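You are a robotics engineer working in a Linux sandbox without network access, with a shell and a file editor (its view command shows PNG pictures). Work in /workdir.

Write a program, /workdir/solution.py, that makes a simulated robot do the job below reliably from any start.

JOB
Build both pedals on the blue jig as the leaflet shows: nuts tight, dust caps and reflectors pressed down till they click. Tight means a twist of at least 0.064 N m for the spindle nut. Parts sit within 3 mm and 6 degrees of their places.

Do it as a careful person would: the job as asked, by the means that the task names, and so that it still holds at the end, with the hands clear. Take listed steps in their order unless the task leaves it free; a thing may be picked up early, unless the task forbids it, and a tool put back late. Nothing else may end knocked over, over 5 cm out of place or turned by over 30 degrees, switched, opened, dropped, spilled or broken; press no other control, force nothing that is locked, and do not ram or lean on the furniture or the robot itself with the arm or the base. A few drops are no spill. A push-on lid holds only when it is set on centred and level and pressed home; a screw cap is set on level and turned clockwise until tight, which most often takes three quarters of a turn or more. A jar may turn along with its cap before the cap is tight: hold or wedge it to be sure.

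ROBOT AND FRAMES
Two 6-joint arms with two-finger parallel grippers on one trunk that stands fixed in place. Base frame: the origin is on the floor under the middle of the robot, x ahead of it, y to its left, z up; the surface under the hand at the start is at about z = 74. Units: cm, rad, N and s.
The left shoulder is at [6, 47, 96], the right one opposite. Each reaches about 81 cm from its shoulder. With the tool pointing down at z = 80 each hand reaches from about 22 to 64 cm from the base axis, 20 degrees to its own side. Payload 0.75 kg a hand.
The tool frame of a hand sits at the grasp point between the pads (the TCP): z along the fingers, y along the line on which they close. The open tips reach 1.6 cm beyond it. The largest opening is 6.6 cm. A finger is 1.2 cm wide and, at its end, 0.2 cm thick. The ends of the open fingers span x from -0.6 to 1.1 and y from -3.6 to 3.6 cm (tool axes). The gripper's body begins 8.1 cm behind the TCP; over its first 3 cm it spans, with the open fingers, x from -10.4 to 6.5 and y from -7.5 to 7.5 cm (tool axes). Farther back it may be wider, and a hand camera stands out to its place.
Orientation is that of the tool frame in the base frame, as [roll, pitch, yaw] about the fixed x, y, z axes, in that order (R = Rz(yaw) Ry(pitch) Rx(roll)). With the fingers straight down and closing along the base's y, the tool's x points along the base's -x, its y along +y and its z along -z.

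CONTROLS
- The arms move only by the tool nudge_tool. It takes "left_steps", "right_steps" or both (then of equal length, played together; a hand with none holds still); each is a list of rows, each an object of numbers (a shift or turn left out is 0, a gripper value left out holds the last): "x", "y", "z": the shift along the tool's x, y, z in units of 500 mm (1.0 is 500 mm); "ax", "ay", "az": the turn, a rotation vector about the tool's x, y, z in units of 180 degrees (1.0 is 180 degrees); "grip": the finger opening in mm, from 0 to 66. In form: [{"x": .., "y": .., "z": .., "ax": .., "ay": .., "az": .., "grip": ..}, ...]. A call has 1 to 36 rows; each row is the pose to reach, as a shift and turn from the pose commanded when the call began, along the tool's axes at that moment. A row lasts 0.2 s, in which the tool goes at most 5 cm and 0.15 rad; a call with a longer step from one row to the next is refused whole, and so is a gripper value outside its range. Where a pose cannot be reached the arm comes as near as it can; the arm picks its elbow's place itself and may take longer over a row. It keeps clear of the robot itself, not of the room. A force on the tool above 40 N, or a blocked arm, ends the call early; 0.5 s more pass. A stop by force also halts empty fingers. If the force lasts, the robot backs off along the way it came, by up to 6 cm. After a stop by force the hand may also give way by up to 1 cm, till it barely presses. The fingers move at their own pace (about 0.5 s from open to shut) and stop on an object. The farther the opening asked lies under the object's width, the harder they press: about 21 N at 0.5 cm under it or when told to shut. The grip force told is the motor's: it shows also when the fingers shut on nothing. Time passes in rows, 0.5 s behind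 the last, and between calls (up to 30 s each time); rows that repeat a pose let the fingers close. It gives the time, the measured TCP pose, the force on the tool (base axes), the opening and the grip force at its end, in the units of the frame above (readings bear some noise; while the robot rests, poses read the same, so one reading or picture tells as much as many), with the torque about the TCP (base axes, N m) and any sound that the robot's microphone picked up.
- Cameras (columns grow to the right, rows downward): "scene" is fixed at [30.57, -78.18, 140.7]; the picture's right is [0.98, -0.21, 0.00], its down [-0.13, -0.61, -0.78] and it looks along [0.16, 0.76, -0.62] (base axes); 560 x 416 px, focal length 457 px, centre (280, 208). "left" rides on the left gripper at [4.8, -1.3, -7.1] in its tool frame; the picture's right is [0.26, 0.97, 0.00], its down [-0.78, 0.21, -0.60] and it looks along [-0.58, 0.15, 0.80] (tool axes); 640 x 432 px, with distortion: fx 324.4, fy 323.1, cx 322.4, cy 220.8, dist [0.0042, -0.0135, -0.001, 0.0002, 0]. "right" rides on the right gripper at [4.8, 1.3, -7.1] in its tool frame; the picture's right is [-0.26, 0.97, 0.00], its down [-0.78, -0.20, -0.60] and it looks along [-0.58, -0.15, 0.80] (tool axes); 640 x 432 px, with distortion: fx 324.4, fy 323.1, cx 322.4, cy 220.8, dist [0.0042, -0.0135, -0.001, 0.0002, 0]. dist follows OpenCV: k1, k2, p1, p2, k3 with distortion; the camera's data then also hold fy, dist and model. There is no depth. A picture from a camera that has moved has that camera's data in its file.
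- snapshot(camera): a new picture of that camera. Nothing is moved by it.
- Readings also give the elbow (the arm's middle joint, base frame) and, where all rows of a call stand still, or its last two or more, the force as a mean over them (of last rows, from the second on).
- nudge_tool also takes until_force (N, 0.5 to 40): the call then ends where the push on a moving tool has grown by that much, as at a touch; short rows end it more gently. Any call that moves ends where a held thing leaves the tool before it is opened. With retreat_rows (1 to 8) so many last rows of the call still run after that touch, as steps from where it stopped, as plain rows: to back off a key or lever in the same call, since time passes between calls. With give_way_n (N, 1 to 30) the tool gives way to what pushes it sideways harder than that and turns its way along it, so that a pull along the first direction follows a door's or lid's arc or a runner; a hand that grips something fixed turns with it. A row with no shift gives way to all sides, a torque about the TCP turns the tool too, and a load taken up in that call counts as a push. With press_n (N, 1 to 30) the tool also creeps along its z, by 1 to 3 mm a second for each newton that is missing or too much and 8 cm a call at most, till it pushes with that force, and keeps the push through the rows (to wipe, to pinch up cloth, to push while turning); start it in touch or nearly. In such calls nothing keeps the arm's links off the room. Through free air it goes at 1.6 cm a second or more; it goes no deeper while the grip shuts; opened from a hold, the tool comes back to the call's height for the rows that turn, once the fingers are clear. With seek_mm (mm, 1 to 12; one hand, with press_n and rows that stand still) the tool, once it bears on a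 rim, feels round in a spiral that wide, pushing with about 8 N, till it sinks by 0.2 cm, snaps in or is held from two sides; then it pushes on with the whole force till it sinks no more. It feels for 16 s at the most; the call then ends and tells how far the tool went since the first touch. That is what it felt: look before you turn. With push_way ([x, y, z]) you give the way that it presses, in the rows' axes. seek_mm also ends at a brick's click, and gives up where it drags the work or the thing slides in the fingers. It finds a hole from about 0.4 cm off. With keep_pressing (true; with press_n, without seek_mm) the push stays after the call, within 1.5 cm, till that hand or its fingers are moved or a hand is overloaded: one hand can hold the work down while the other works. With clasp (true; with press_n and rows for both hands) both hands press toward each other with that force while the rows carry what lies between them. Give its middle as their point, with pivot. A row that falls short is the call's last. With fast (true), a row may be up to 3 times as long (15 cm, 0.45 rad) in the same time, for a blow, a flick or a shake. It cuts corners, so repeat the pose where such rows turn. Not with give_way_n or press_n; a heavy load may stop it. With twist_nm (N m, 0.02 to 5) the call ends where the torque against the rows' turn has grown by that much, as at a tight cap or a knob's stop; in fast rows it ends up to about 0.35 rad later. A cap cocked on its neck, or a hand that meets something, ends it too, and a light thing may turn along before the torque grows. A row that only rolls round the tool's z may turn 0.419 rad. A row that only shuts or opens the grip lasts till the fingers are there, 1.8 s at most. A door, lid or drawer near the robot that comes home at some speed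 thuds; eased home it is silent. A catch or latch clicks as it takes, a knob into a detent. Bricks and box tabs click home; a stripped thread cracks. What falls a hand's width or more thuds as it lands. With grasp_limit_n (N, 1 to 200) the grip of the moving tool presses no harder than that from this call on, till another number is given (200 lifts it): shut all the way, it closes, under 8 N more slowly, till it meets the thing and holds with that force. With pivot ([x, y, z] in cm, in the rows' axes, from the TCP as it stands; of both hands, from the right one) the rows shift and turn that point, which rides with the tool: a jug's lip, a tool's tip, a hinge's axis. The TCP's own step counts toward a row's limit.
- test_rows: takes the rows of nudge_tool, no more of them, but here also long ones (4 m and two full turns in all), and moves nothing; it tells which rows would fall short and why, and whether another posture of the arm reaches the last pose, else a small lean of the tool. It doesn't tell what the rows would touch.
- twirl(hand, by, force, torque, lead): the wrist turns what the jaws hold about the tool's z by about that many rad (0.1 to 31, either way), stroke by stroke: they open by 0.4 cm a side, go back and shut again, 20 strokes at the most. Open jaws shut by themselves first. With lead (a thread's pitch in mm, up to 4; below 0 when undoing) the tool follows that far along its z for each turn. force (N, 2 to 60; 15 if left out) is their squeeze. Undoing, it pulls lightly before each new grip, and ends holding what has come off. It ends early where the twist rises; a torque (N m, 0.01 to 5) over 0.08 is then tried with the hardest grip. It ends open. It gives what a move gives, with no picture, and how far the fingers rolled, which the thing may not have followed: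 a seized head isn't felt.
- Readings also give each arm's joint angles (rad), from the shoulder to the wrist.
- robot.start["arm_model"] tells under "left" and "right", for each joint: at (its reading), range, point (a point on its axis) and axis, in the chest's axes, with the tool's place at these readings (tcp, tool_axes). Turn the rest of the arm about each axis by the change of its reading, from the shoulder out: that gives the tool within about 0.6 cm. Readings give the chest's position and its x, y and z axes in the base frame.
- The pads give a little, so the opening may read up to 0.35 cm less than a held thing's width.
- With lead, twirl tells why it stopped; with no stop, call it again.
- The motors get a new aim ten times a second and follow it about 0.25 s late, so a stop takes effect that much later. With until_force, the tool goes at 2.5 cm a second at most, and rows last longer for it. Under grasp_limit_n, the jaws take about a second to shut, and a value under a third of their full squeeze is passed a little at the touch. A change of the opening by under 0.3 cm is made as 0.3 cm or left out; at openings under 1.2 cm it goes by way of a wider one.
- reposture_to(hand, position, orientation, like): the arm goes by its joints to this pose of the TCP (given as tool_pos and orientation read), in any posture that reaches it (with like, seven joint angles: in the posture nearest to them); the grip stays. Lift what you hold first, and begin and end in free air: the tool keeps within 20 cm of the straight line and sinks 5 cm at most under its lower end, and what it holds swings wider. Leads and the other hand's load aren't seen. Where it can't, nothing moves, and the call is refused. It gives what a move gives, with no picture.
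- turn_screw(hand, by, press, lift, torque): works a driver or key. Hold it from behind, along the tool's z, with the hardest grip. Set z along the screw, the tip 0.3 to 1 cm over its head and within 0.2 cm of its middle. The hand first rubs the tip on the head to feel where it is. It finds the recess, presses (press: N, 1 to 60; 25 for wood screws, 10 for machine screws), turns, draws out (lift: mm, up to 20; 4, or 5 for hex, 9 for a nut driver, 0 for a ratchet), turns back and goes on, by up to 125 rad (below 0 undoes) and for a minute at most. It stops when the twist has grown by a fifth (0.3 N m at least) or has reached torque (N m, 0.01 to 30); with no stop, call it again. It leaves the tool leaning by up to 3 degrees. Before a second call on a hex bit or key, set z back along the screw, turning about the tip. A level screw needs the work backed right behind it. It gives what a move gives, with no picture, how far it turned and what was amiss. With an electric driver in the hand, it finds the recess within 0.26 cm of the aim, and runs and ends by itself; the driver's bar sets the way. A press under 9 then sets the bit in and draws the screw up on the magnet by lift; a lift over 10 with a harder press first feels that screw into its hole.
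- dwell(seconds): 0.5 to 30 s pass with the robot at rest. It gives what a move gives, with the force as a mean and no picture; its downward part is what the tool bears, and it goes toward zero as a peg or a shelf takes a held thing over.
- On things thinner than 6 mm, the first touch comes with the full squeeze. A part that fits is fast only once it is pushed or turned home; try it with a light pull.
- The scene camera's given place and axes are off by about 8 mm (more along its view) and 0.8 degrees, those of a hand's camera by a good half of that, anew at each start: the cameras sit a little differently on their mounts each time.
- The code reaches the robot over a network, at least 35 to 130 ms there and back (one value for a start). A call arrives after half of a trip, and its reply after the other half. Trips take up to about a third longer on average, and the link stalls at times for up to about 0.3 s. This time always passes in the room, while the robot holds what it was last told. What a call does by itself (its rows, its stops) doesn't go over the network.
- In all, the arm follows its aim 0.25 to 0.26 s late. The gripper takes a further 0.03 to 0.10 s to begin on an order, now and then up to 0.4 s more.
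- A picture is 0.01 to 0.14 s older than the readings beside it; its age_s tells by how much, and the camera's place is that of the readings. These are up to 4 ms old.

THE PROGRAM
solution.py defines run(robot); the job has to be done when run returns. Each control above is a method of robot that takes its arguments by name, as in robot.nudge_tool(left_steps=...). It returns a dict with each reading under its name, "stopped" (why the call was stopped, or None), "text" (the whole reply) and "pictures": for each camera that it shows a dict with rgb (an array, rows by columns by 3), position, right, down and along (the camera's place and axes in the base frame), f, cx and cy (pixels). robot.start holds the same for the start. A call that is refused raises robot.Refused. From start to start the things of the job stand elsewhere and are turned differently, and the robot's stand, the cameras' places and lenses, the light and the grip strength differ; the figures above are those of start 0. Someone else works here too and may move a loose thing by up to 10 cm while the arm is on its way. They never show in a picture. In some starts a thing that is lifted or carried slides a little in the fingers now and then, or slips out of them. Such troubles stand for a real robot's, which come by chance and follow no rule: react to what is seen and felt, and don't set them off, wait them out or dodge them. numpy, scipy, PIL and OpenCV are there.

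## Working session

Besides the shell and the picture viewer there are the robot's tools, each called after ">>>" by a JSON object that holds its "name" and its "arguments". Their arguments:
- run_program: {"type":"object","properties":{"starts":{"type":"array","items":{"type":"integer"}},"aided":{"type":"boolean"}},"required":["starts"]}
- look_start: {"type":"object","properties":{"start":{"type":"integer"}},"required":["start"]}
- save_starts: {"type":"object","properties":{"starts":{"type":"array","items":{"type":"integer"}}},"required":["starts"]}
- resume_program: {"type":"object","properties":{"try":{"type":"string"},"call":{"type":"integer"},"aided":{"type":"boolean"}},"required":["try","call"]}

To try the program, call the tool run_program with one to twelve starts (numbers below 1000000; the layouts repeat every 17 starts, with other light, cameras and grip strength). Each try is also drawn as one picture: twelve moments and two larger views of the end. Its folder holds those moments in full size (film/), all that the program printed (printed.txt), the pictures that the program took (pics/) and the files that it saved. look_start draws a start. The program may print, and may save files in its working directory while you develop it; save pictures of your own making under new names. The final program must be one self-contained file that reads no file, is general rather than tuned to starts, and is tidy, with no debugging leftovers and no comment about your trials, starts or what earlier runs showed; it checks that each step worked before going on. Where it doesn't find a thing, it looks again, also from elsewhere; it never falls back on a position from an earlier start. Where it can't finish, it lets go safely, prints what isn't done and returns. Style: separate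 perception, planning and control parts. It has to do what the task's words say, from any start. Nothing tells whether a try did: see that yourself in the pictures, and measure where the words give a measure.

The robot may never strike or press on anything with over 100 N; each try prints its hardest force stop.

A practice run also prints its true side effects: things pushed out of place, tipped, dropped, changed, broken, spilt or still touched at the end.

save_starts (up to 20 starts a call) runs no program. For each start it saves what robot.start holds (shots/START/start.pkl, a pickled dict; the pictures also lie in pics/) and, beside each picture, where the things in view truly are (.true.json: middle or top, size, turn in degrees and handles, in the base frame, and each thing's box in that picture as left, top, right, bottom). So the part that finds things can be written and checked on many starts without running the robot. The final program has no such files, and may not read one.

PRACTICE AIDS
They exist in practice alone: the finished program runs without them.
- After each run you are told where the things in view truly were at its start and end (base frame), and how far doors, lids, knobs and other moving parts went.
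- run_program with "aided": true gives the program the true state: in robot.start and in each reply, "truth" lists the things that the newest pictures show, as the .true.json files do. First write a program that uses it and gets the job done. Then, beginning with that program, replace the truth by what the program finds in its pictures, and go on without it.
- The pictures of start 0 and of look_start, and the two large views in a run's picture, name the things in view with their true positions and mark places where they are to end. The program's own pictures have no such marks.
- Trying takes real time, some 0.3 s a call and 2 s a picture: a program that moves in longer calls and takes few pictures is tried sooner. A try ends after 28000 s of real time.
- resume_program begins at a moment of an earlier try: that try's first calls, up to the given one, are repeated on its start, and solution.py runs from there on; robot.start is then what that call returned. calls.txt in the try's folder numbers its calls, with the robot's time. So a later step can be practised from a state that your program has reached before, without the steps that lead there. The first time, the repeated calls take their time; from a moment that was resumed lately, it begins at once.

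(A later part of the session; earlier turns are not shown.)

>>> {"name": "run_program", "arguments": {"starts": [0,1,3,5,7,9]}}

```text
start 0: the program ran to its end; ended at 1310 s after 891 calls; force stops 0; side effects: none; picture: runs/040_start0/film.png
truly, at the start (base frame, cm): pedal spindle middle [50.8, 17.9, 81.7], turned -96.0 degrees; dust seal middle [35.7, 19.4, 76.4], turned -96.0 degrees; inner bearing middle [36.3, 25.1, 76.5], turned -96.0 degrees; pedal body middle [55.4, 38.2, 79.8], turned -166.0 degrees; outer bearing middle [36.8, 30.9, 76.5], turned -96.0 degrees; spindle washer middle [37.4, 36.7, 76.4], turned -96.0 degrees; pedal spindle middle [64.0, -16.2, 81.7], turned -88.0 degrees; dust seal middle [48.8, -16.8, 76.4], turned -88.0 degrees; inner bearing middle [49.0, -22.6, 76.5], turned -88.0 degrees; pedal body middle [43.6, -5.1, 78.4], turned 61.0 degrees; outer bearing middle [49.2, -28.4, 76.5], turned -88.0 degrees; spindle washer middle [49.4, -34.2, 76.4], turned -88.0 degrees; spindle nut middle [42.9, 18.7, 76.6], turned -96.0 degrees; dust cap middle [45.2, 44.1, 75.0], turned 4.0 degrees; pedal reflector middle [44.0, 30.4, 78.5], turned -96.0 degrees; pedal reflector middle [44.6, 36.2, 78.5], turned -96.0 degrees
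truly, at the end (base frame, cm): pedal spindle middle [54.0, 7.8, 81.5], turned -94.0 degrees; pedal body middle [54.0, 7.8, 82.2], turned -81.0 degrees; outer bearing middle [54.0, 7.8, 86.4], turned -12.0 degrees; spindle washer middle [54.0, 7.8, 86.7], turned -160.0 degrees; pedal spindle middle [54.0, -5.8, 81.5], turned -90.0 degrees; pedal body middle [54.0, -5.7, 82.2], turned 88.0 degrees; spindle nut middle [54.0, 7.8, 87.2], turned -174.0 degrees; dust cap middle [45.2, 44.1, 75.0], turned 4.0 degrees; pedal reflector middle [44.0, 30.5, 78.5], turned -96.0 degrees; pedal reflector middle [44.5, 36.2, 78.5], turned -96.0 degrees; spindle nut middle [56.0, -16.5, 76.6], turned -88.0 degrees; dust cap middle [54.4, -41.9, 75.0], turned -5.0 degrees; pedal reflector middle [56.5, -28.3, 78.5], turned -88.0 degrees; pedal reflector middle [56.7, -34.1, 78.5], turned -88.0 degrees; pedal parts board middle [44.4, 27.4, 76.2], turned -96.0 degrees
Not done: the right pedal's nut, the left pedal's cap, the right pedal's cap, the left ped

start 1: the program ran to its end; ended at 2704 s after 1939 calls; force stops 0; side effects: none; picture: runs/040_start1/film.png
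truly, at the start (base frame, cm): pedal spindle middle [68.1, 23.3, 81.7], turned -74.0 degrees; dust seal middle [53.5, 19.2, 76.4], turned -74.0 degrees; inner bearing middle [51.9, 24.8, 76.5], turned -74.0 degrees; pedal body middle [38.6, 30.1, 78.4], turned -2.0 degrees; outer bearing middle [50.4, 30.4, 76.5], turned -74.0 degrees; pedal spindle middle [63.8, -21.8, 81.7], turned -93.0 degrees; dust seal middle [48.6, -20.9, 76.4], turned -93.0 degrees; inner bearing middle [48.3, -26.7, 76.5], turned -93.0 degrees; pedal body middle [38.2, -9.6, 78.4], turned -80.0 degrees; outer bearing middle [47.9, -32.5, 76.5], turned -93.0 degrees; spindle washer middle [47.6, -38.3, 76.4], turned -93.0 degrees; spindle nut middle [60.4, 21.2, 76.6], turned -74.0 degrees; dust cap middle [45.0, 5.4, 75.0], turned 13.0 degrees; pedal reflector middle [57.2, 32.5, 78.5], turned -74.0 degrees; pedal reflector middle [55.7, 38.1, 78.5], turned -74.0 degrees; spindle nut middle [55.8, -21.3, 76.6], turned -93.0 degrees
truly, at the end (base frame, cm): pedal body middle [54.0, 7.8, 82.2], turned -92.0 degrees; pedal body middle [54.0, -5.8, 82.2], turned -91.0 degrees; dust cap middle [54.0, 7.8, 87.3], turned 0.0 degrees; pedal reflector middle [54.2, 12.1, 83.3], turned -92.0 degrees; pedal reflector middle [53.9, 3.5, 83.3], turned -92.0 degrees; dust cap middle [54.0, -5.8, 87.3], turned 103.0 degrees; pedal reflector middle [54.1, -1.5, 83.4], turned -91.0 degrees; pedal reflector middle [54.0, -10.1, 83.4], turned -91.0 degrees; pedal parts board middle [56.0, -30.1, 76.2], turned -94.0 degrees
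Both pedals are built.

start 3: the program ran to its end; ended at 2082 s after 1348 calls; force stops 0; side effects: none; picture: runs/040_start3/film.png
truly, at the start (base frame, cm): pedal spindle middle [67.4, 22.5, 81.7], turned -70.0 degrees; dust seal middle [53.1, 17.3, 76.4], turned -70.0 degrees; inner bearing middle [51.1, 22.8, 76.5], turned -70.0 degrees; pedal body middle [63.3, 0.9, 78.4], turned -170.0 degrees; outer bearing middle [49.1, 28.3, 76.5], turned -70.0 degrees; spindle washer middle [47.2, 33.7, 76.4], turned -70.0 degrees; pedal spindle middle [58.8, -20.4, 81.7], turned -87.0 degrees; dust seal middle [43.6, -21.1, 76.4], turned -87.0 degrees; inner bearing middle [43.9, -26.9, 76.5], turned -87.0 degrees; pedal body middle [45.6, -48.9, 78.4], turned 145.0 degrees; outer bearing middle [44.2, -32.7, 76.5], turned -87.0 degrees; spindle washer middle [44.5, -38.5, 76.4], turned -87.0 degrees; spindle nut middle [59.8, 19.8, 76.6], turned -70.0 degrees; dust cap middle [38.8, 36.1, 75.0], turned 31.0 degrees; pedal reflector middle [55.9, 30.9, 78.5], turned -70.0 degrees; pedal reflector middle [53.9, 36.3, 78.5], turned -70.0 degrees
truly, at the end (base frame, cm): pedal body middle [54.0, 2.7, 82.2], turned 88.0 degrees; pedal body middle [54.0, -10.8, 82.2], turned 92.0 degrees; dust cap middle [54.0, 2.7, 87.3], turned 124.0 degrees; pedal reflector middle [54.2, 7.0, 83.3], turned -92.0 degrees; pedal reflector middle [53.8, -1.6, 83.3], turned -92.0 degrees; dust cap middle [54.0, -10.8, 87.3], turned -100.0 degrees; pedal reflector middle [53.8, -6.5, 83.4], turned -88.0 degrees; pedal reflector middle [54.2, -15.0, 83.3], turned -88.0 degrees; pedal parts board middle [52.1, -29.4, 76.2], turned -87.0 degrees
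Both pedals are built.

start 5: the program ran to its end; ended at 831 s after 586 calls; force stops 0; side effects: none; picture: runs/040_start5/film.png
truly, at the start (base frame, cm): pedal spindle middle [65.3, 20.9, 81.7], turned -91.0 degrees; dust seal middle [50.1, 21.1, 76.4], turned -91.0 degrees; inner bearing middle [50.1, 26.9, 76.5], turned -91.0 degrees; pedal body middle [66.8, 38.7, 79.8], turned 150.0 degrees; outer bearing middle [50.2, 32.7, 76.5], turned -91.0 degrees; spindle washer middle [50.2, 38.5, 76.4], turned -91.0 degrees; pedal spindle middle [50.1, -15.8, 81.7], turned -96.0 degrees; dust seal middle [35.0, -14.2, 76.4], turned -96.0 degrees; inner bearing middle [34.4, -20.0, 76.5], turned -96.0 degrees; pedal body middle [38.5, -42.7, 75.1], turned -179.0 degrees; outer bearing middle [33.8, -25.7, 76.5], turned -96.0 degrees; spindle washer middle [33.2, -31.5, 76.4], turned -96.0 degrees; spindle nut middle [57.3, 21.0, 76.6], turned -91.0 degrees; dust cap middle [40.3, 27.4, 75.0], turned -63.0 degrees; pedal reflector middle [57.4, 32.8, 78.5], turned -91.0 degrees; pedal reflector middle [57.4, 38.6, 78.5], turned -91.0 degrees
truly, at the end (base frame, cm): pedal spindle middle [54.0, 7.7, 81.5], turned -90.0 degrees; pedal body middle [54.1, 7.8, 82.2], turned 90.0 degrees; outer bearing middle [54.0, 7.8, 86.4], turned 141.0 degrees; spindle washer middle [54.0, 7.8, 86.8], turned -53.0 degrees; pedal body middle [54.1, -5.8, 82.2], turned -90.0 degrees; spindle nut middle [57.4, 20.9, 76.6], turned -90.0 degrees; dust cap middle [40.3, 27.4, 75.0], turned -63.0 degrees; pedal reflector middle [57.5, 32.7, 78.5], turned -90.0 degrees; pedal reflector middle [57.5, 38.5, 78.5], turned -90.0 degrees; spindle nut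 middle [42.1, -14.9, 76.6], turned -96.0 degrees; dust cap middle [59.1, -27.4, 75.0], turned 118.0 degrees; pedal reflector middle [40.9, -26.7, 78.5], turned -96.0 degrees; pedal reflector middle [40.3, -32.4, 78.5], turned -96.0 degrees; pedal parts board middle [42.0, -23.8, 76.2], turned -96.0 degrees
Not done: the left pedal's nut, the right pedal's nut, the left pedal's cap, the right ped

start 7: the program ran to its end; ended at 1017 s after 693 calls; force stops 1, the hardest at 40 N; side effects: none; picture: runs/040_start7/film.png
truly, at the start (base frame, cm): pedal spindle middle [63.8, 16.9, 81.7], turned -97.0 degrees; dust seal middle [48.7, 18.7, 76.4], turned -97.0 degrees; inner bearing middle [49.4, 24.5, 76.5], turned -97.0 degrees; pedal body middle [50.5, 46.3, 78.4], turned -74.0 degrees; outer bearing middle [50.1, 30.3, 76.5], turned -97.0 degrees; spindle washer middle [50.8, 36.0, 76.4], turned -97.0 degrees; pedal spindle middle [65.9, -14.3, 81.7], turned -91.0 degrees; dust seal middle [50.7, -14.1, 76.4], turned -91.0 degrees; inner bearing middle [50.6, -19.9, 76.5], turned -91.0 degrees; pedal body middle [55.3, -40.2, 78.4], turned 56.0 degrees; outer bearing middle [50.5, -25.7, 76.5], turned -91.0 degrees; spindle washer middle [50.5, -31.5, 76.4], turned -91.0 degrees; spindle nut middle [55.9, 17.9, 76.6], turned -97.0 degrees; dust cap middle [40.9, 16.4, 75.0], turned -35.0 degrees; pedal reflector middle [57.3, 29.6, 78.5], turned -97.0 degrees; pedal reflector middle [58.0, 35.4, 78.5], turned -97.0 degrees
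truly, at the end (base frame, cm): pedal body middle [54.1, 7.7, 82.2], turned -89.0 degrees; spindle washer middle [54.0, 7.8, 86.7], turned -75.0 degrees; pedal body middle [54.0, -5.8, 82.2], turned 89.0 degrees; spindle washer middle [54.0, -5.8, 86.8], turned 179.0 degrees; spindle nut middle [55.8, 17.9, 76.6], turned -97.0 degrees; dust cap middle [41.0, 16.6, 75.0], turned -35.0 degrees; pedal reflector middle [57.1, 29.7, 78.5], turned -97.0 degrees; pedal reflector middle [57.8, 35.4, 78.5], turned -97.0 degrees; spindle nut middle [57.8, -14.2, 76.6], turned -91.0 degrees; dust cap middle [34.2, 0.3, 75.0], turned -68.0 degrees; pedal reflector middle [57.5, -26.0, 78.5], turned -91.0 degrees; pedal reflector middle [57.4, -31.8, 78.5], turned -91.0 degrees
Not done: the left pedal's nut, the right pedal's nut, the left pedal's cap, the right ped

start 9: the program ran to its end; ended at 1705 s after 1129 calls; force stops 0; side effects: none; picture: runs/040_start9/film.png
truly, at the start (base frame, cm): pedal spindle middle [62.6, 19.7, 81.7], turned -79.0 degrees; dust seal middle [47.7, 16.8, 76.4], turned -79.0 degrees; inner bearing middle [46.6, 22.5, 76.5], turned -79.0 degrees; pedal body middle [71.0, 23.5, 78.4], turned -94.0 degrees; outer bearing middle [45.5, 28.2, 76.5], turned -79.0 degrees; pedal spindle middle [61.8, -21.0, 81.7], turned -95.0 degrees; dust seal middle [46.7, -19.8, 76.4], turned -95.0 degrees; inner bearing middle [46.2, -25.5, 76.5], turned -95.0 degrees; pedal body middle [63.4, -8.4, 78.4], turned -120.0 degrees; outer bearing middle [45.7, -31.3, 76.5], turned -95.0 degrees; spindle washer middle [45.2, -37.1, 76.4], turned -95.0 degrees; spindle nut middle [54.7, 18.1, 76.6], turned -79.0 degrees; dust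 cap middle [50.4, 11.3, 75.4], turned 107.0 degrees; pedal reflector middle [52.5, 29.7, 78.5], turned -79.0 degrees; pedal reflector middle [51.4, 35.4, 78.5], turned -79.0 degrees; spindle nut middle [53.9, -20.4, 76.6], turned -95.0 degrees
truly, at the end (base frame, cm): pedal body middle [54.0, 7.8, 82.2], turned -180.0 degrees; pedal body middle [54.0, -5.8, 82.2], turned 111.0 degrees; dust cap middle [54.0, 7.8, 87.3], turned 162.0 degrees; pedal reflector middle [52.5, 29.8, 78.5], turned -79.0 degrees; pedal reflector middle [51.4, 35.5, 78.5], turned -79.0 degrees; dust cap middle [54.0, -5.8, 87.4], turned -3.0 degrees; pedal reflector middle [52.9, -32.1, 78.5], turned -95.0 degrees; pedal reflector middle [52.4, -37.9, 78.5], turned -95.0 degrees; pedal parts board middle [53.9, -29.2, 76.2], turned -95.0 degrees; pedal parts board middle [53.8, 27.0, 76.2], turned -79.0 degrees
Not done: the right pedal's cap, the left pedal's reflector, the left pedal's reflector, t
```

```bash
cd /workdir; for s in 0 1 3 5 7 9; do echo "== $s"; grep -E "MISHAP|STOP|END|Traceback|reach" runs/040_start$s/log.txt | cut -c1-150; done; cat dev/lg.py
```

```text
== 0
#838 MISHAP the nut is no longer there
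#850 MISHAP the nut is no longer there
#863 MISHAP the nut is no longer there
#874 MISHAP the nut is no longer there
#889 MISHAP the nut is no longer there
#890 END t=1307 cpu=281
== 1
#671 MISHAP the nut is no longer there
#672 MISHAP neither hand gets there
#1184 MISHAP the nut is no longer there
#1475 MISHAP the nut does not get tight
#1938 END t=2699 cpu=491
== 3
#764 MISHAP the nut is no longer there
#1059 MISHAP the cap is no longer there
#1347 END t=2075 cpu=349
== 5
#565 MISHAP the nut is no longer there
#568 MISHAP neither hand gets there
#570 MISHAP neither hand gets there
#582 MISHAP the nut is no longer there
#585 MISHAP no grasp takes the nut to its place
#585 END t=821 cpu=197
== 7
#53 left hand out of reach, approached as far as the arm can row 1 (row 1: the arm would meet the robot's body; short by 0.3 cm and 0.0 rad)
#54 MISHAP the left arm was stopped
#61 left hand out of reach, approached as far as the arm can row 1 (row 1: the arm would meet the robot's body; short by 0.7 cm and 0.0 rad)
#140 MISHAP the spindle does not go in
#150 MISHAP the spindle did not stay where it was put
#170 STOP stopped in row 1 (left hand): the force on the tool passed its limit at 40 N (the readings are from after the stop); the commanded pose is n
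#172 MISHAP the fingers missed the spindle
#691 MISHAP the nut is no longer there
#692 END t=1013 cpu=248
== 9
#496 MISHAP the nut is no longer there
#1021 MISHAP the cap is no longer there
#1025 MISHAP the cap is no longer there
#1124 MISHAP the cap is not in its place
#1128 MISHAP the cap is no longer there
#1128 END t=1699 cpu=323
"""lg.py RUN [from to] [-v]: the log, without looks unless -v"""
import sys, glob, re
a = [x for x in sys.argv[1:] if x[0] != '-']; run = sorted(glob.glob(f'/workdir/runs/{a[0]}' + ('' if 'start' in a[0] else '*')))[-1]
lo, hi = (int(a[1]), int(a[2])) if len(a) > 2 else (0, 1e9); lastplan = None
for l in open(run + '/log.txt'):
    m = re.match(r'#(\d+) (.*)', l)
    if not m: print(l.rstrip()[:150]); continue
    n, t = int(m[1]), m[2]
    if not lo <= n <= hi or t.startswith('PRINT Mishap'): continue
    if '-v' not in sys.argv and t.startswith(('  look', '  track', '  settled', ' sunk', 'INSPECT', 'PICK', 'INSERT')): continue
    if '-s' in sys.argv and t.startswith(('  ', ' feel', 'plan', 'spot T', ' push', 'heard', 'SWEEP', 'PRESS', 'TIGHTEN')): continue
    if t.startswith('plan'):
        k = re.sub(r'plan [\d.]+| at \[[^]]*\]', '', t)
        if k == lastplan: continue
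        lastplan = k
    t = re.sub(r'array\(|\)', '', t); t = re.sub(r'\[ +', '[', re.sub(r'(?<=\S)  +', ' ', t)); print(n, t[:170])
```

View /workdir/runs/040_start1/film.png

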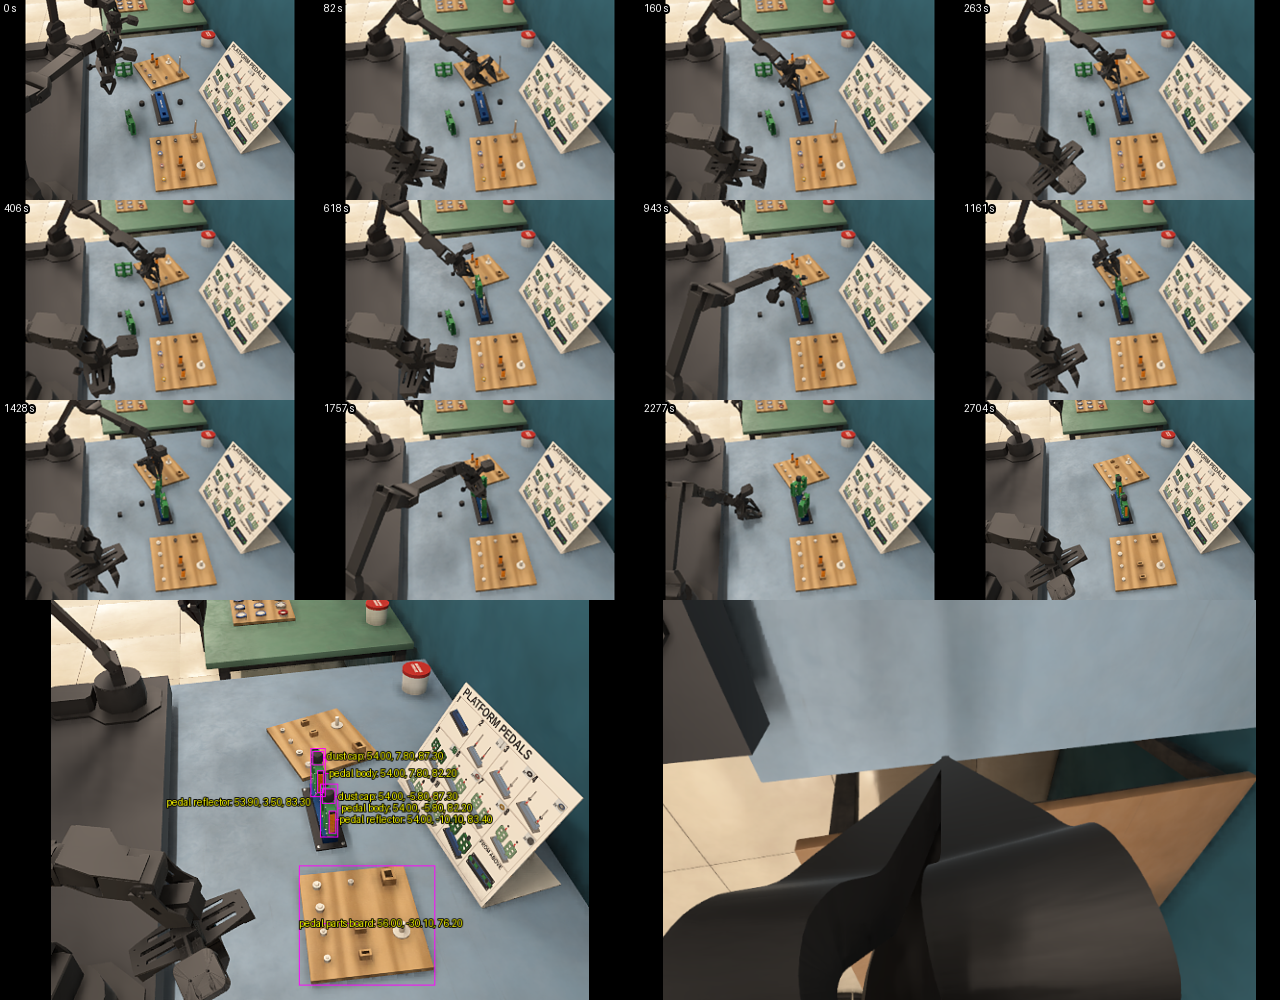

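```bash
cd /workdir
python dev/lg.py 040_start0 820 866 -v | cut -c1-150; python dev/lg.py 040_start5 560 586 -v | cut -c1-150
```

```text
823   twist 0.110 gap 1.34 Fz 1.7 z 89.21
824  stroke tight from 0 n 36
825   grip 2.3 gap 2.27 N 0.0 Fz -0.1 tz 0.04
826 == BUILD the right pedal's nut t=1176 cpu=231
826 plan 1.1 right final pt [0. 0. 0.3] skew 0 way 0 az 60 lean -26 at [55.7 -17.1 77.6] -> az 20 lean -26 at [53.4 -5.9 88.8]
827 INSPECT right
829   look right jig 0.78/222 tray 0.98/170
829   track nut 0.53/51 nut free [56.1 -16.4 76.6] tilt 0 yaw 31
829 plan 1.1 right final pt [0. 0. 0.3] skew 0 way 0 az 60 lean -33 at [55.7 -17.1 77.5] -> az 20 lean -33 at [53.3 -6. 88.7]
829 PICK right
831   look right jig 0.76/292 tray 0.97/116
831   track nut 0.61/61 nut free [56.1 -16.5 76.6] tilt 0 yaw 31
833   look right jig 0.74/410 tray 0.97/101
833   track nut 0.47/67 nut free [56.1 -16.5 76.6] tilt 0 yaw 31
837   settled [0.23 0.36 -0.13] F [-3.2 -1.7 2.4]
838   look right jig 0.67/405 tray 0.97/98
838   track nut 0.17/77 nut free [56.1 -16.5 76.6] tilt 0 yaw 31
838 MISHAP the nut is no longer there
839 == BUILD the right pedal's nut t=1200 cpu=236
839 FIND nut lost [56.1 -16.5 76.6] tilt 0 yaw 31
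841   look right jig 0.66/967 tray 0.53/5 tray 0.96/245
841 spot True nut free [56.1 -16.5 76.6] tilt 7 yaw 30 ['nut 0.59/35']
841 plan 1.6 right final pt [0. 0. 0.3] skew 10 way 0 az 69 lean -33 at [55.8 -17.2 77.5] -> az 20 lean -26 at [53.4 -5.9 88.8]
841 INSPECT right
843   look right jig 0.75/122 tray 0.98/172
843 spot True nut free [56.1 -16.5 76.6] tilt 7 yaw 29 ['nut 0.60/55']
843 plan 1.6 right final pt [0. 0. 0.3] skew 10 way 0 az 68 lean -33 at [55.8 -17.2 77.5] -> az 20 lean -26 at [53.4 -5.9 88.8]
843 PICK right
845   look right jig 0.80/134 tray 0.97/131
845   track nut 0.56/60 nut free [56.1 -16.5 76.6] tilt 7 yaw 30
847   look right jig 0.80/159 tray 0.97/132
847   track nut 0.43/68 nut free [56.1 -16.5 76.6] tilt 6 yaw 30
849   settled [0.39 -0.15 1.66] F [-2.9 -1.1 1.8]
850   look right jig 0.77/252 tray 0.98/128
850   track nut 0.14/58 nut free [56.1 -16.5 76.6] tilt 7 yaw 30
850 MISHAP the nut is no longer there
851 == BUILD the right pedal's nut t=1221 cpu=247
851 FIND nut lost [56.1 -16.5 76.6] tilt 7 yaw 30
853   look right jig 0.66/974 tray 0.96/246
853 spot False nut lost [56.1 -16.5 76.6] tilt 7 yaw 30 ['nut 0.51/33']
855   look right jig 0.86/646 tray 0.93/63 tray 0.90/207
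855 spot True nut free [56.1 -16.5 76.6] tilt 6 yaw 28 ['nut 0.79/37']
855 plan 1.6 right final pt [0. 0. 0.3] skew 10 way 0 az 67 lean -32 at [55.8 -17.2 77.5] -> az 20 lean -26 at [53.4 -5.9 88.8]
855 INSPECT right
857   look right jig 0.76/119 tray 0.98/165
857 spot True nut free [56.1 -16.5 76.6] tilt 6 yaw 30 ['nut 0.65/47']
857 plan 1.5 right final pt [0. 0. 0.3] skew 0 way 0 az 61 lean -32 at [55.7 -17.2 77.5] -> az 20 lean -26 at [53.4 -5.9 88.8]
857 PICK right
859   look right jig 0.74/274 tray 0.98/119
859   track nut 0.58/61 nut free [56.1 -16.5 76.6] tilt 6 yaw 31
861   look right jig 0.76/378 tray 0.97/101
861   track nut 0.52/57 nut free [56.1 -16.5 76.6] tilt 6 yaw 31
862   settled [-0.05 -0.84 1.48] F [-4.6 -2.6 1.4]
863   look right jig 0.71/420 tray 0.97/98
863   track nut 0.22/75 nut free [56.1 -16.5 76.6] tilt 6 yaw 31
863 MISHAP the nut is no longer there
864 == BUILD the right pedal's nut t=1245 cpu=260
864 FIND nut lost [56.1 -16.5 76.6] tilt 6 yaw 31
866   look right jig 0.65/966 tray 0.51/5 tray 0.97/248
866 spot False nut lost [56.1 -16.5 76.6] tilt 6 yaw 31 ['nut 0.54/36']
560   look left jig 0.78/218 tray 0.98/139
560   track nut 0.60/60 nut free [58.1 20.7 76.6] tilt 1 yaw 31
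562   look left jig 0.72/150 tray 0.97/113
562   track nut 0.50/62 nut free [58.1 20.7 76.6] tilt 1 yaw 31
564   settled [0.44 0.47 1.4 ] F [-3.6 2. 0.6]
565   look left jig 0.69/138 tray 0.97/104
565   track nut 0.23/76 nut free [58.1 20.7 76.6] tilt 1 yaw 31
565 MISHAP the nut is no longer there
566 == BUILD the left pedal's nut t=791 cpu=177
566 FIND nut lost [58.1 20.7 76.6] tilt 1 yaw 31
568   look left jig 0.71/886 tray 0.96/254
568 spot False nut lost [58.1 20.7 76.6] tilt 1 yaw 31 ['nut 0.58/34']
568 MISHAP neither hand gets there
570   look left jig 0.72/617 tray 0.89/208
570 spot False nut lost [58.1 20.7 76.6] tilt 1 yaw 31 ['nut 0.56/39']
570 MISHAP neither hand gets there
572   look left jig 0.87/812 tray 0.95/256 tray 0.83/35
572 spot True nut free [58.1 20.7 76.6] tilt 1 yaw 30 ['nut 0.77/41']
572 plan 1.0 left final pt [0. 0. 0.3] skew 0 way 0 az -58 lean -33 at [57.7 21.4 77.5] -> az -60 lean -33 at [54.2 8.2 88.8]
572 INSPECT left
574   look left jig 0.80/200 tray 0.98/172
574 spot True nut free [58.1 20.7 76.6] tilt 1 yaw 30 ['nut 0.68/53']
574 PICK left
576   look left jig 0.81/259 tray 0.98/128
576   track nut 0.63/61 nut free [58.1 20.7 76.6] tilt 1 yaw 30
578   look left jig 0.82/217 tray 0.97/108
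578   track nut 0.50/64 nut free [58.1 20.7 76.6] tilt 1 yaw 30
581   settled [0.56 -0.26 0.56] F [-1.8 0.6 1.1]
582   look left jig 0.73/203 tray 0.97/104
582   track nut 0.22/66 nut free [58.1 20.7 76.6] tilt 1 yaw 30
582 MISHAP the nut is no longer there
583 == BUILD the left pedal's nut t=820 cpu=191
583 FIND nut lost [58.1 20.7 76.6] tilt 1 yaw 30
585   look left jig 0.72/887 tray 0.97/253
585 spot True nut free [70.2 22.8 74.6] tilt 90 yaw 1 ['nut 0.63/6']
585 MISHAP no grasp takes the nut to its place
585 END t=821 cpu=197
586 PRINT Not done: the left pedal's nut, the right pedal's nut, the left pedal's cap, the right pedal's cap, the left pedal's reflector, the left ped
```

```bash
cd /workdir; cat src/p4_view.py; cat dev/vs.py; cat dev/ld.py
```

```text
# ======================================================================================
# Perception: fitting the models to a picture
# ======================================================================================

class Outline:
    """Points along the edges that a thing should show, with the colour step expected across each."""

    def __init__(self, thing, points, normals, steps, creases):
        self.thing, self.points, self.normals, self.steps, self.creases = thing, points, normals, steps, creases
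        self.targets = self.strengths = self.residuals = np.zeros(len(points))

    def support(self):
        """The share of the outline that the picture bears out."""
        weights = np.where(self.creases, 0.3, 1.0)
        found = np.minimum(2 * self.strengths, 1) * (np.abs(self.residuals) < 1.5)
        return float(weights @ found / (weights.sum() + 3))


class View:
    """One picture, the frame of the camera that took it and the things that may show in it."""

    def __init__(self, picture, camera, things):
        self.rgb, self.camera, self.things, self.belief = picture['rgb'], camera, things, camera.belief
        self.focal = np.array([picture['f'], picture.get('fy', picture['f'])])
        self.centre = np.array([picture['cx'], picture['cy']])
        self.dist = np.array(picture.get('dist', np.zeros(5)), float)
        self.size = np.array(self.rgb.shape[1::-1])
        self.features = colour_features(self.rgb)
        self.slopes, self.fitted, self.count = {}, [], 0

    def _distort(self, flat):
        k1, k2, p1, p2, k3 = self.dist
        x, y = flat[..., 0], flat[..., 1]
        r2 = np.minimum(x * x + y * y, 2.5)
        tangent = np.stack([2 * p1 * x * y + p2 * (r2 + 2 * x * x), p1 * (r2 + 2 * y * y) + 2 * p2 * x * y], -1)
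        return flat * (1 + r2 * (k1 + r2 * (k2 + r2 * k3)))[..., None] + tangent

    def project(self, local):
        """Pixels of points given in the camera's frame."""
        return self._distort(local[..., :2] / np.maximum(local[..., 2:], 0.5)) * self.focal + self.centre

    def rays(self, pixels):
        """Unit rays in the camera's frame through pixels."""
        seen = flat = (pixels - self.centre) / self.focal
        for _ in range(2):
            flat = flat + seen - self._distort(flat)
        return unit(np.concatenate([flat, np.ones_like(flat[..., :1])], -1))

    def pixels(self, points):
        """Pixels of points given in the base frame."""
        return self.project(apply(inverse(self.camera.pose), points))

    def inside(self, pixels, margin=3):
        return np.all((pixels > margin) & (pixels < self.size - 1 - margin), axis=-1)

    def on_level(self, pixels, height):
        """Where the rays through pixels meet a level plane."""
        camera = self.camera.pose
        rays = self.rays(np.asarray(pixels, float)) @ camera[:3, :3].T
        return camera[:3, 3] + rays * ((height - camera[2, 3]) / np.minimum(rays[..., 2:], -1e-3))

    def cast(self, pixels, delta):
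        """Depth, thing (-1 for none), solid, face and colour that the models show at pixels."""
        rays, camera = self.rays(pixels), self.camera.placed(delta)[0]
        depth, hits = np.full(len(rays), np.inf), np.full((4, len(rays)), -1)
        hits[3] = COLOUR_ID['table']
        for k, thing in enumerate(self.things):
            eye = inverse(thing.placed(delta)[0]) @ camera
            reach, solid, face = thing.shape.cast(eye[:3, 3], rays @ eye[:3, :3].T)
            nearer = reach < depth
            depth[nearer] = reach[nearer]
            hits[:, nearer] = np.stack([np.full(len(rays), k), solid, face, thing.shape.colours[solid]])[:, nearer]
        return (depth, *hits)

    def silhouette(self, solids, place, mask=None):
        """A mask of the pixels that solids cover at a pose."""
        mask = np.zeros(self.rgb.shape[:2], np.uint8) if mask is None else mask
        local = inverse(self.camera.pose) @ place
        for points in solids:
            seen = apply(local, points)
            if seen[:, 2].max() > 1:
                corners = np.round(16 * self.project(seen).clip(-4000, 4000)).astype(np.int32)
                cv2.fillConvexPoly(mask, cv2.convexHull(corners), 1, shift=4)
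        return mask

    def _edge_points(self, thing, camera, delta, spacing):
        """Evenly spaced points on a thing's edges within the picture, with their solids and normals."""
        shape, local = thing.shape, inverse(camera) @ thing.placed(delta)[0]
        edges = shape.visible_edges(inverse(local)[:3, 3])
        ends = shape.points[shape.ends[edges]]
        lengths = np.linalg.norm(np.diff(self.project(apply(local, ends)), axis=1)[:, 0], axis=1).clip(1e-6, 900)
        total = np.concatenate([[0], np.cumsum(lengths)])
        marks = np.arange(spacing / 2, total[-1], spacing)
        edge = np.searchsorted(total, marks) - 1
        share = ((marks - total[edge]) / lengths[edge])[:, None]
        points = ends[edge, 0] * (1 - share) + ends[edge, 1] * share
        seen = apply(local, points)
        pixels = self.project(seen)
        tangents = unit(self.project(apply(local, points + 0.01 * unit(ends[edge, 1] - ends[edge, 0]))) - pixels)
        keep = self.inside(pixels) & (seen[:, 2] > 2)
        return [a[keep] for a in (points, pixels, tangents[:, ::-1] * [1, -1], np.linalg.norm(seen, axis=1),
                                  shape.owners[edges[edge]])]

    def outlines(self, things, delta, spacing=3.0):
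        """The outlines of things as the camera should see them, without their hidden stretches."""
        camera = self.camera.placed(delta)[0]
        parts = [self._edge_points(thing, camera, delta, spacing) for thing in things]
        points, pixels, normals, depths, solids = map(np.concatenate, zip(*parts))
        owners = np.repeat([self.things.index(thing) for thing in things], [len(part[0]) for part in parts])
        probes = pixels + np.array([-0.5, 0.5, -1.6, 1.6])[:, None, None] * normals
        reach, thing, solid, face, colour = (a.reshape(4, -1) for a in self.cast(probes.reshape(-1, 2), delta))
        own = ((thing == owners) & (solid == solids) & (np.abs(reach - depths) < 0.03 * depths))[:2]
        covered = (reach[:2] < depths - 0.03 * depths).any(0)
        crease = colour[2] == colour[3]
        broken = (np.abs(np.minimum(reach[0], 999) - np.minimum(reach[1], 999)) > 0.3) | (own.all(0) & (face[0] != face[1]))
        usable = own.any(0) & ~covered & (colour[:2] == colour[2:]).all(0)
        usable &= ~crease | (broken & np.isin(colour[2], CREASED))
        crease |= np.isin(colour[2:], GLINTING).any(0)
        outward = np.where(own[0], 1.0, -1.0)[:, None]
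        steps = np.where(crease[:, None], [0.2, 0, 0], (NOMINAL[colour[3]] - NOMINAL[colour[2]]) * outward)
        chosen = [(one, usable & (owners == self.things.index(one))) for one in things]
        return [Outline(one, points[k], (normals * outward)[k], steps[k], crease[k]) for one, k in chosen if k.sum() >= 5]

    def _slopes(self, scale):
        """Colour steps to the right and downward, blurred to a scale."""
        if scale not in self.slopes:
            blurred = cv2.GaussianBlur(self.features, (0, 0), scale) * (2.5 * math.hypot(scale, 1.2) / 8)
            self.slopes[scale] = [cv2.Sobel(blurred, -1, 1, 0), cv2.Sobel(blurred, -1, 0, 1)]
        return self.slopes[scale]

    def _response(self, outline, pixels, scale):
        """How well the colour steps at pixels (points by trials by 2) match those of the outline."""
        where = np.ascontiguousarray(pixels, np.float32)
        right, down = (cv2.remap(s, where, None, cv2.INTER_LINEAR) for s in self._slopes(scale))
        normals, size = outline.normals[:, None, None].astype(np.float32), np.linalg.norm(outline.steps, axis=1)[:, None]
        across = right * normals[..., 0] + down * normals[..., 1]
        along = np.einsum('ijk,ik->ij', across, (outline.steps / size).astype(np.float32))
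        along = np.where(outline.creases[:, None], np.linalg.norm(across, axis=2), np.maximum(along, 0))
        purity = along ** 2 / (np.sum(right ** 2 + down ** 2, axis=2) + 4e-4)
        return along, np.minimum(along / (0.6 * size), 1) * purity

    def _motion(self, outline, delta):
        """The outline's pixels, their change with a twist of the thing, and that twist per row."""
        (camera, carried), (place, jacobian) = self.camera.placed(delta), outline.thing.placed(delta)
        points = apply(place, outline.points)
        x, y, z = (local := apply(inverse(camera), points)).T
        slope = np.array([[1 / z, 0 * z, -x / z ** 2], [0 * z, 1 / z, -y / z ** 2]]).transpose(2, 0, 1)
        slope = slope * self.focal[:, None] @ camera[:3, :3].T
        return self.project(local), np.concatenate([slope, np.cross(points[:, None], slope)], 2), jacobian - carried

    def _match(self, outline, delta, reach):
        """Looks along each normal for the nearest edge of the right colours."""
        pixels = self._motion(outline, delta)[0]
        offsets = np.arange(-reach - 1, reach + 1.1, 0.5)
        along, score = self._response(outline, pixels[:, None] + offsets[:, None] * outline.normals[:, None], 0.8)
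        peaks = (along[:, 2:-2] >= along[:, 1:-3]) & (along[:, 2:-2] > along[:, 3:-1])
        best = np.argmax(score[:, 2:-2] * peaks * np.exp(-(offsets[2:-2] / reach) ** 2), axis=1) + 2
        rows = np.arange(len(best))
        before, peak, after = (along[rows, best + k] for k in (-2, 0, 2))
        fine = np.clip((before - after) / np.minimum(2 * (before - 2 * peak + after), -1e-6), -0.5, 0.5)
        outline.targets = np.sum(pixels * outline.normals, axis=1) + offsets[best] + fine
        outline.strengths = score[rows, best] * peaks[rows, best - 2]

    def _step(self, outlines, delta, tolerance):
        """One robust Gauss-Newton step; each outline may be a little wider or larger than its model."""
        information, pull = np.zeros_like(self.belief.cov), np.zeros_like(delta)
        for outline in outlines:
            pixels, motion, twist = self._motion(outline, delta)
            outline.residuals = outline.targets - np.sum(pixels * outline.normals, axis=1)
            weights = outline.strengths * np.where(outline.creases, 0.4, 1) / (1 + (outline.residuals / tolerance) ** 2) ** 2
            weights = weights / (0.6 ** 2 * (1 + weights.sum() / 40))
            growth = np.sum((pixels - pixels.mean(0)) * outline.normals, axis=1) * 0.025 / outline.thing.shape.radius
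            rows = np.column_stack([np.einsum('ij,ijk->ik', outline.normals, motion), outline.residuals,
                                    np.full(len(weights), 0.4), growth])
            sums = rows.T @ (rows * weights[:, None])
            sums = sums[:7, :7] - sums[:7, 7:] @ np.linalg.solve(sums[7:, 7:] + np.eye(2), sums[7:, :7])
            information += twist.T @ sums[:6, :6] @ twist
            pull += twist.T @ sums[:6, 6]
        cov = self.belief.cov
        return np.linalg.solve(np.eye(len(delta)) + cov @ information, cov @ (pull + information @ delta)), information

    def _search(self, outlines, rng):
        """Tries many poses that the belief allows, from coarse to fine, and returns the best."""
        zero = self.belief.zero()
        values, vectors = np.linalg.eigh(self.belief.cov)
        root = vectors * np.sqrt(np.maximum(values, 0))
        every = max(1, sum(len(o.points) for o in outlines) // 200)
        few = [Outline(o.thing, *(a[::every] for a in (o.points, o.normals, o.steps, o.creases))) for o in outlines]
        starts, motions = zip(*[(p, m @ (t @ root)) for p, m, t in (self._motion(o, zero) for o in few)])
        stacked = np.concatenate(motions).reshape(-1, len(zero))
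        _, sizes, modes = np.linalg.svd(stacked / math.sqrt(len(stacked) / 2), full_matrices=False)
        modes, sizes = modes[:7], sizes[:7]
        best, width = np.zeros((1, len(sizes))), 1.4 * sizes[0]
        while width > 1.5:
            scale = float(2 ** np.clip(round(math.log2(width / 4)), 0, 3))
            trials = best[rng.integers(len(best), size=700)]
            trials[1:] += rng.normal(size=(699, len(sizes))) * np.minimum(width / np.maximum(sizes, 1e-6), 1.2)
            score = -0.003 * np.sum(trials ** 2, axis=1) * sum(len(o.points) for o in few)
            for outline, start, motion in zip(few, starts, motions):
                pixels = start[:, None] + (motion @ modes.T @ trials.T).transpose(0, 2, 1)
                score += np.where(outline.creases, 0.3, 1) @ self._response(outline, pixels, scale)[1]
            best, width = trials[np.argsort(-score)[:8]], width / 2.2
        return root @ modes.T @ best[0]

    def match(self, things, seed=0):
        """How well things can be made to fit, with that change of the belief and its information."""
        delta, information = self.belief.zero(), np.zeros_like(self.belief.cov)
        outlines = self.outlines(things, delta) if things else []
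        if outlines:
            delta = self._search(outlines, np.random.default_rng(seed))
            for passes in (((7, 4.0), (5, 2.5)), ((4, 1.8), (3, 1.3), (2, 1.0))):
                outlines = self.outlines(things, delta)
                for reach, tolerance in passes:
                    for outline in outlines:
                        self._match(outline, delta, reach)
                    for _ in range(2):
                        delta, information = self._step(outlines, delta, tolerance)
        counts = [len(outline.points) for outline in outlines]
        self.fitted, self.count = outlines, sum(counts)
        return np.dot(counts, [outline.support() for outline in outlines]) / max(self.count, 1), delta, information

    def fit(self, things, least=0.45):
        """Fits things together and, if the picture bears them out, takes the fit into the belief."""
        support, delta, information = self.match(things)
        if support >= least:
            self.belief.commit(delta, information)
        return support

    def track(self, thing, doubts, about=None, least=0.45):
        """Fits a thing that may have moved, allowing for the least of some doubts that gives a good fit."""
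        before, best = self.belief.cov, (-np.inf,)
        for k, doubt in enumerate(doubts):
            self.belief.cov = before.copy()
            thing.loosen(doubt, about)
            support, delta, information = self.match([thing])
            if support - 0.05 * k > best[0]:
                best = support - 0.05 * k, support, delta, information, self.belief.cov
            if support > 0.72:
                break
        _, support, delta, information, cov = best
        self.belief.cov = cov if support >= least else before
        if support >= least:
            self.belief.commit(delta, information)
        return support

    def likeness(self, thing, delta):
        """How well the light and shade within a thing agree with its model, lit from above."""
        place = self.camera.pose @ inverse(self.camera.placed(delta)[0]) @ thing.placed(delta)[0]
        pixels = np.argwhere(cv2.erode(self.silhouette(thing.shape.solids, place), np.ones((3, 3), np.uint8)))
        pixels = pixels[::len(pixels) // 600 + 1]
        _, owner, solid, face, colour = self.cast(pixels[:, ::-1].astype(float), delta)
        own = owner == self.things.index(thing)
        if own.sum() < 20:
            return 0.0
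        upward = np.array([thing.shape.planes[s][f, :3] for s, f in zip(solid[own], face[own])]) @ place[2, :3]
        errors = self.features[(*pixels[own].T, 0)] - NOMINAL[colour[own], 0] - 0.17 * upward
        return math.exp(-np.mean(np.abs(errors - np.median(errors))) / 0.07)


"""vs.py RUN cols scale name[:x,y,w,h] ...   (crop in picture px; 'r' prefix = no overlay)"""
import sys, cv2, numpy as np, glob, os
if os.path.exists('/workdir/tmp/a.png'): os.remove('/workdir/tmp/a.png')
run = sorted(glob.glob(f'/workdir/runs/{sys.argv[1]}' + ('' if 'start' in sys.argv[1] else '*')))[-1]; cols, sc = int(sys.argv[2]), float(sys.argv[3]); ims = []; crop = None
names = sys.argv[4:] or sorted((os.path.basename(f)[:-4] for f in glob.glob(run + '/v/*.jpg')), key=int)
for a in names:
    n, *c = a.split(':'); crop = list(map(int, c[0].split(','))) if c and c[0] else None if c else crop
    im = cv2.imread(f"{run}/v/{n.lstrip('r')}.jpg"); im = ((im / 255.) ** .72 * 255).astype(np.uint8); x, y, w, h = crop or (0, 0, 640, 432)
    im = cv2.resize(im[y:y + h, x:x + w], None, fx=sc, fy=sc, interpolation=cv2.INTER_CUBIC if sc > 1 else cv2.INTER_AREA)
    if n[0] != 'r':
        for p in np.load(f'{run}/v/{n}.npy'): cv2.circle(im, tuple((((p - [x, y] + .5) * sc - .5) * 16).astype(int).tolist()), 10 if sc > 1 else 6, (0, 255, 255), -1, cv2.LINE_AA, 4)
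    cv2.putText(im, n, (3, 13), 0, .45, (0, 0, 255), 1, 16); ims.append(im)
h, w = max(i.shape[0] for i in ims), max(i.shape[1] for i in ims)
W = np.zeros((h * ((len(ims) + cols - 1) // cols), w * cols, 3), np.uint8)
for j, im in enumerate(ims): W[j // cols * h:j // cols * h + im.shape[0], j % cols * w:j % cols * w + im.shape[1]] = im
cv2.imwrite('/workdir/tmp/a.png', W)
"""exec this: load(RUN, ck=None) gives the job of a checkpoint, offline"""
import sys, os, pickle, glob, time
os.makedirs('/workdir/tmp/off', exist_ok=True); os.chdir('/workdir/tmp/off')
exec(compile(''.join(open(f).read() for f in sorted(glob.glob('/workdir/src/p*.py'))) + open('/workdir/dev/rec.py').read(), 'all.py', 'exec'))
print = builtins.print
def load(run, ck=None):
    d = sorted(glob.glob(f'/workdir/runs/{run}' + ('' if 'start' in run else '*')))[-1]
    job = restore(f'{d}/ck/{ck}.pkl' if ck else sorted(glob.glob(d + '/ck/*.pkl'), key=lambda f: int(os.path.basename(f)[:-4]))[0], None)
    for h in job.scene.hands: h.links.parent = getattr(h.links, 'base', None) or h.links.parent
    return job
```

```bash
cd /workdir; python dev/vs.py 040_start0 4 2.4 829:230,170,140,130 831 833 838 r829 r831 r833 r838; cat src/p1_shape.py | head -60; cat src/p3_filter.py | head -60
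```

```text
# ======================================================================================
# Perception: solid models
# ======================================================================================

COLOURS = dict(
    table=(135, 148, 158), wood=(205, 160, 105), jig=(35, 85, 150), socket=(10, 30, 70),
    plate=(62, 56, 55), screw=(205, 198, 190), green=(40, 115, 55), bore=(18, 58, 28),
    orange=(215, 120, 25), black=(42, 40, 40), finger=(44, 40, 38), steel=(165, 158, 150),
    white=(212, 200, 182), blue=(55, 80, 150), red=(190, 55, 50), brass=(185, 140, 30),
    nut=(112, 107, 104), hollow=(4, 4, 4), shiny=(170, 165, 160))
COLOUR_ID = {name: k for k, name in enumerate(COLOURS)}
CREASED = [COLOUR_ID['green'], COLOUR_ID['jig']]
GLINTING = [COLOUR_ID['shiny'], COLOUR_ID['brass']]


def colour_features(rgb):
    """Log brightness and two log colour ratios: their steps hardly depend on the light."""
    mix = np.array([[0.2, 0.2, 0.2], [0.71, -0.71, 0], [0.41, 0.41, -0.82]], np.float32)
    return np.log(np.asarray(rgb, np.float32) + 35) @ mix.T


NOMINAL = colour_features(list(COLOURS.values()))


def box(x, y, z, colour):
    """A solid from its three ranges; a single number stands for a range about zero."""
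    ranges = [r if np.ndim(r) else (-r, r) for r in (x, y, z)]
    return np.array(list(itertools.product(*ranges)), float), colour


def cylinder(radius, z, colour, at=(0, 0), sides=24):
    """An upright cylinder, or with two radii a cone."""
    angles = (np.arange(sides) + 0.5) * 2 * math.pi / sides
    rims = [np.column_stack([at[0] + r * np.cos(angles), at[1] + r * np.sin(angles), np.full(sides, h)])
            for r, h in zip(np.broadcast_to(radius, 2), z)]
    return np.vstack(rims), colour


class Shape:
    """A rigid thing made of coloured convex solids. Only the first `outlined` of them give edges.
    With a bore, 'through' or 'blind', the last solid is a hole along z."""

    def __init__(self, solids, outlined=None, bore=None):
        self.bore = bore
        self.solids = [points for points, _ in solids]
        self.points = np.vstack([points for points, _ in solids])
        self.colours = np.array([COLOUR_ID[colour] for _, colour in solids])
        self.centres = np.array([(p.min(0) + p.max(0)) / 2 for p, _ in solids])
        self.radii = np.array([np.linalg.norm(p - c, axis=1).max() for (p, _), c in zip(solids, self.centres)])
        self.planes, ends, sides, owners, first = [], [], [], [], 0
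        for k, (points, _) in enumerate(solids):
            hull = ConvexHull(points)
            self.planes.append(np.unique(hull.equations.round(6), axis=0))
            for f, corner in np.ndindex(hull.neighbors.shape):
                g = hull.neighbors[f, corner]
                normals = hull.equations[[f, g], :3]
                if f < g and normals[0] @ normals[1] < 0.9999 and (outlined is None or k < outlined):
                    ends.append(first + np.delete(hull.simplices[f], corner))
                    sides.append(normals)
                    owners.append(k - bool(bore and k == len(solids) - 1))
# ======================================================================================
# Perception: the filter of poses
# ======================================================================================

class Belief:
    """The joint covariance of all uncertain poses and errors; each member owns some of its rows."""

    def __init__(self):
        self.cov = np.zeros((0, 0))
        self.members = []

    def add(self, member, sigmas):
        first = len(self.cov)
        self.cov = np.pad(self.cov, (0, len(sigmas)))
        rows = slice(first, len(self.cov))
        self.cov[rows, rows] = np.diag(np.square(sigmas))
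        self.members.append(member)
        return rows

    def zero(self):
        return np.zeros(len(self.cov))

    def commit(self, delta, information):
        for member in self.members:
            member.correct(delta[member.rows])
        cov = np.linalg.solve(np.eye(len(delta)) + self.cov @ information, self.cov)
        self.cov = (cov + cov.T) / 2

    def observe(self, rows, errors, sigmas):
        """Takes in measurements: rows times the change of the belief should be errors."""
        rows = np.atleast_2d(rows) / np.reshape(sigmas, (-1, 1))
        gain = np.linalg.solve(rows @ self.cov @ rows.T + np.eye(len(rows)), np.atleast_1d(errors) / sigmas)
        self.commit(self.cov @ rows.T @ gain, rows.T @ rows)


def spread(shift, angle):
    """Six standard deviations from a shift and a turn in degrees, each one number or three."""
    return np.concatenate([np.broadcast_to(shift, 3), np.broadcast_to(angle, 3) * DEG])


class Frame:
    """An uncertain pose in a parent frame, or in the base frame."""

    def __init__(self, belief, parent, local, sigmas):
        self.belief, self.parent, self.local = belief, parent, local
        self.rows = belief.add(self, sigmas)

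    def corrected(self, delta):
        return pose(self.local[:3, 3] + delta[:3], turn(delta[3:]) @ self.local[:3, :3])

    def correct(self, delta):
        self.local = self.corrected(delta)

    def placed(self, delta):
        """The pose in the base frame under a change of the belief, and its twist per row."""
        above, jacobian = self.parent.placed(delta) if self.parent else (np.eye(4), np.zeros((6, len(delta))))
        result = above @ self.corrected(delta[self.rows])
        jacobian[:, self.rows] += twist_about(result[:3, 3], above[:3, :3])
        return result, jacobian
```

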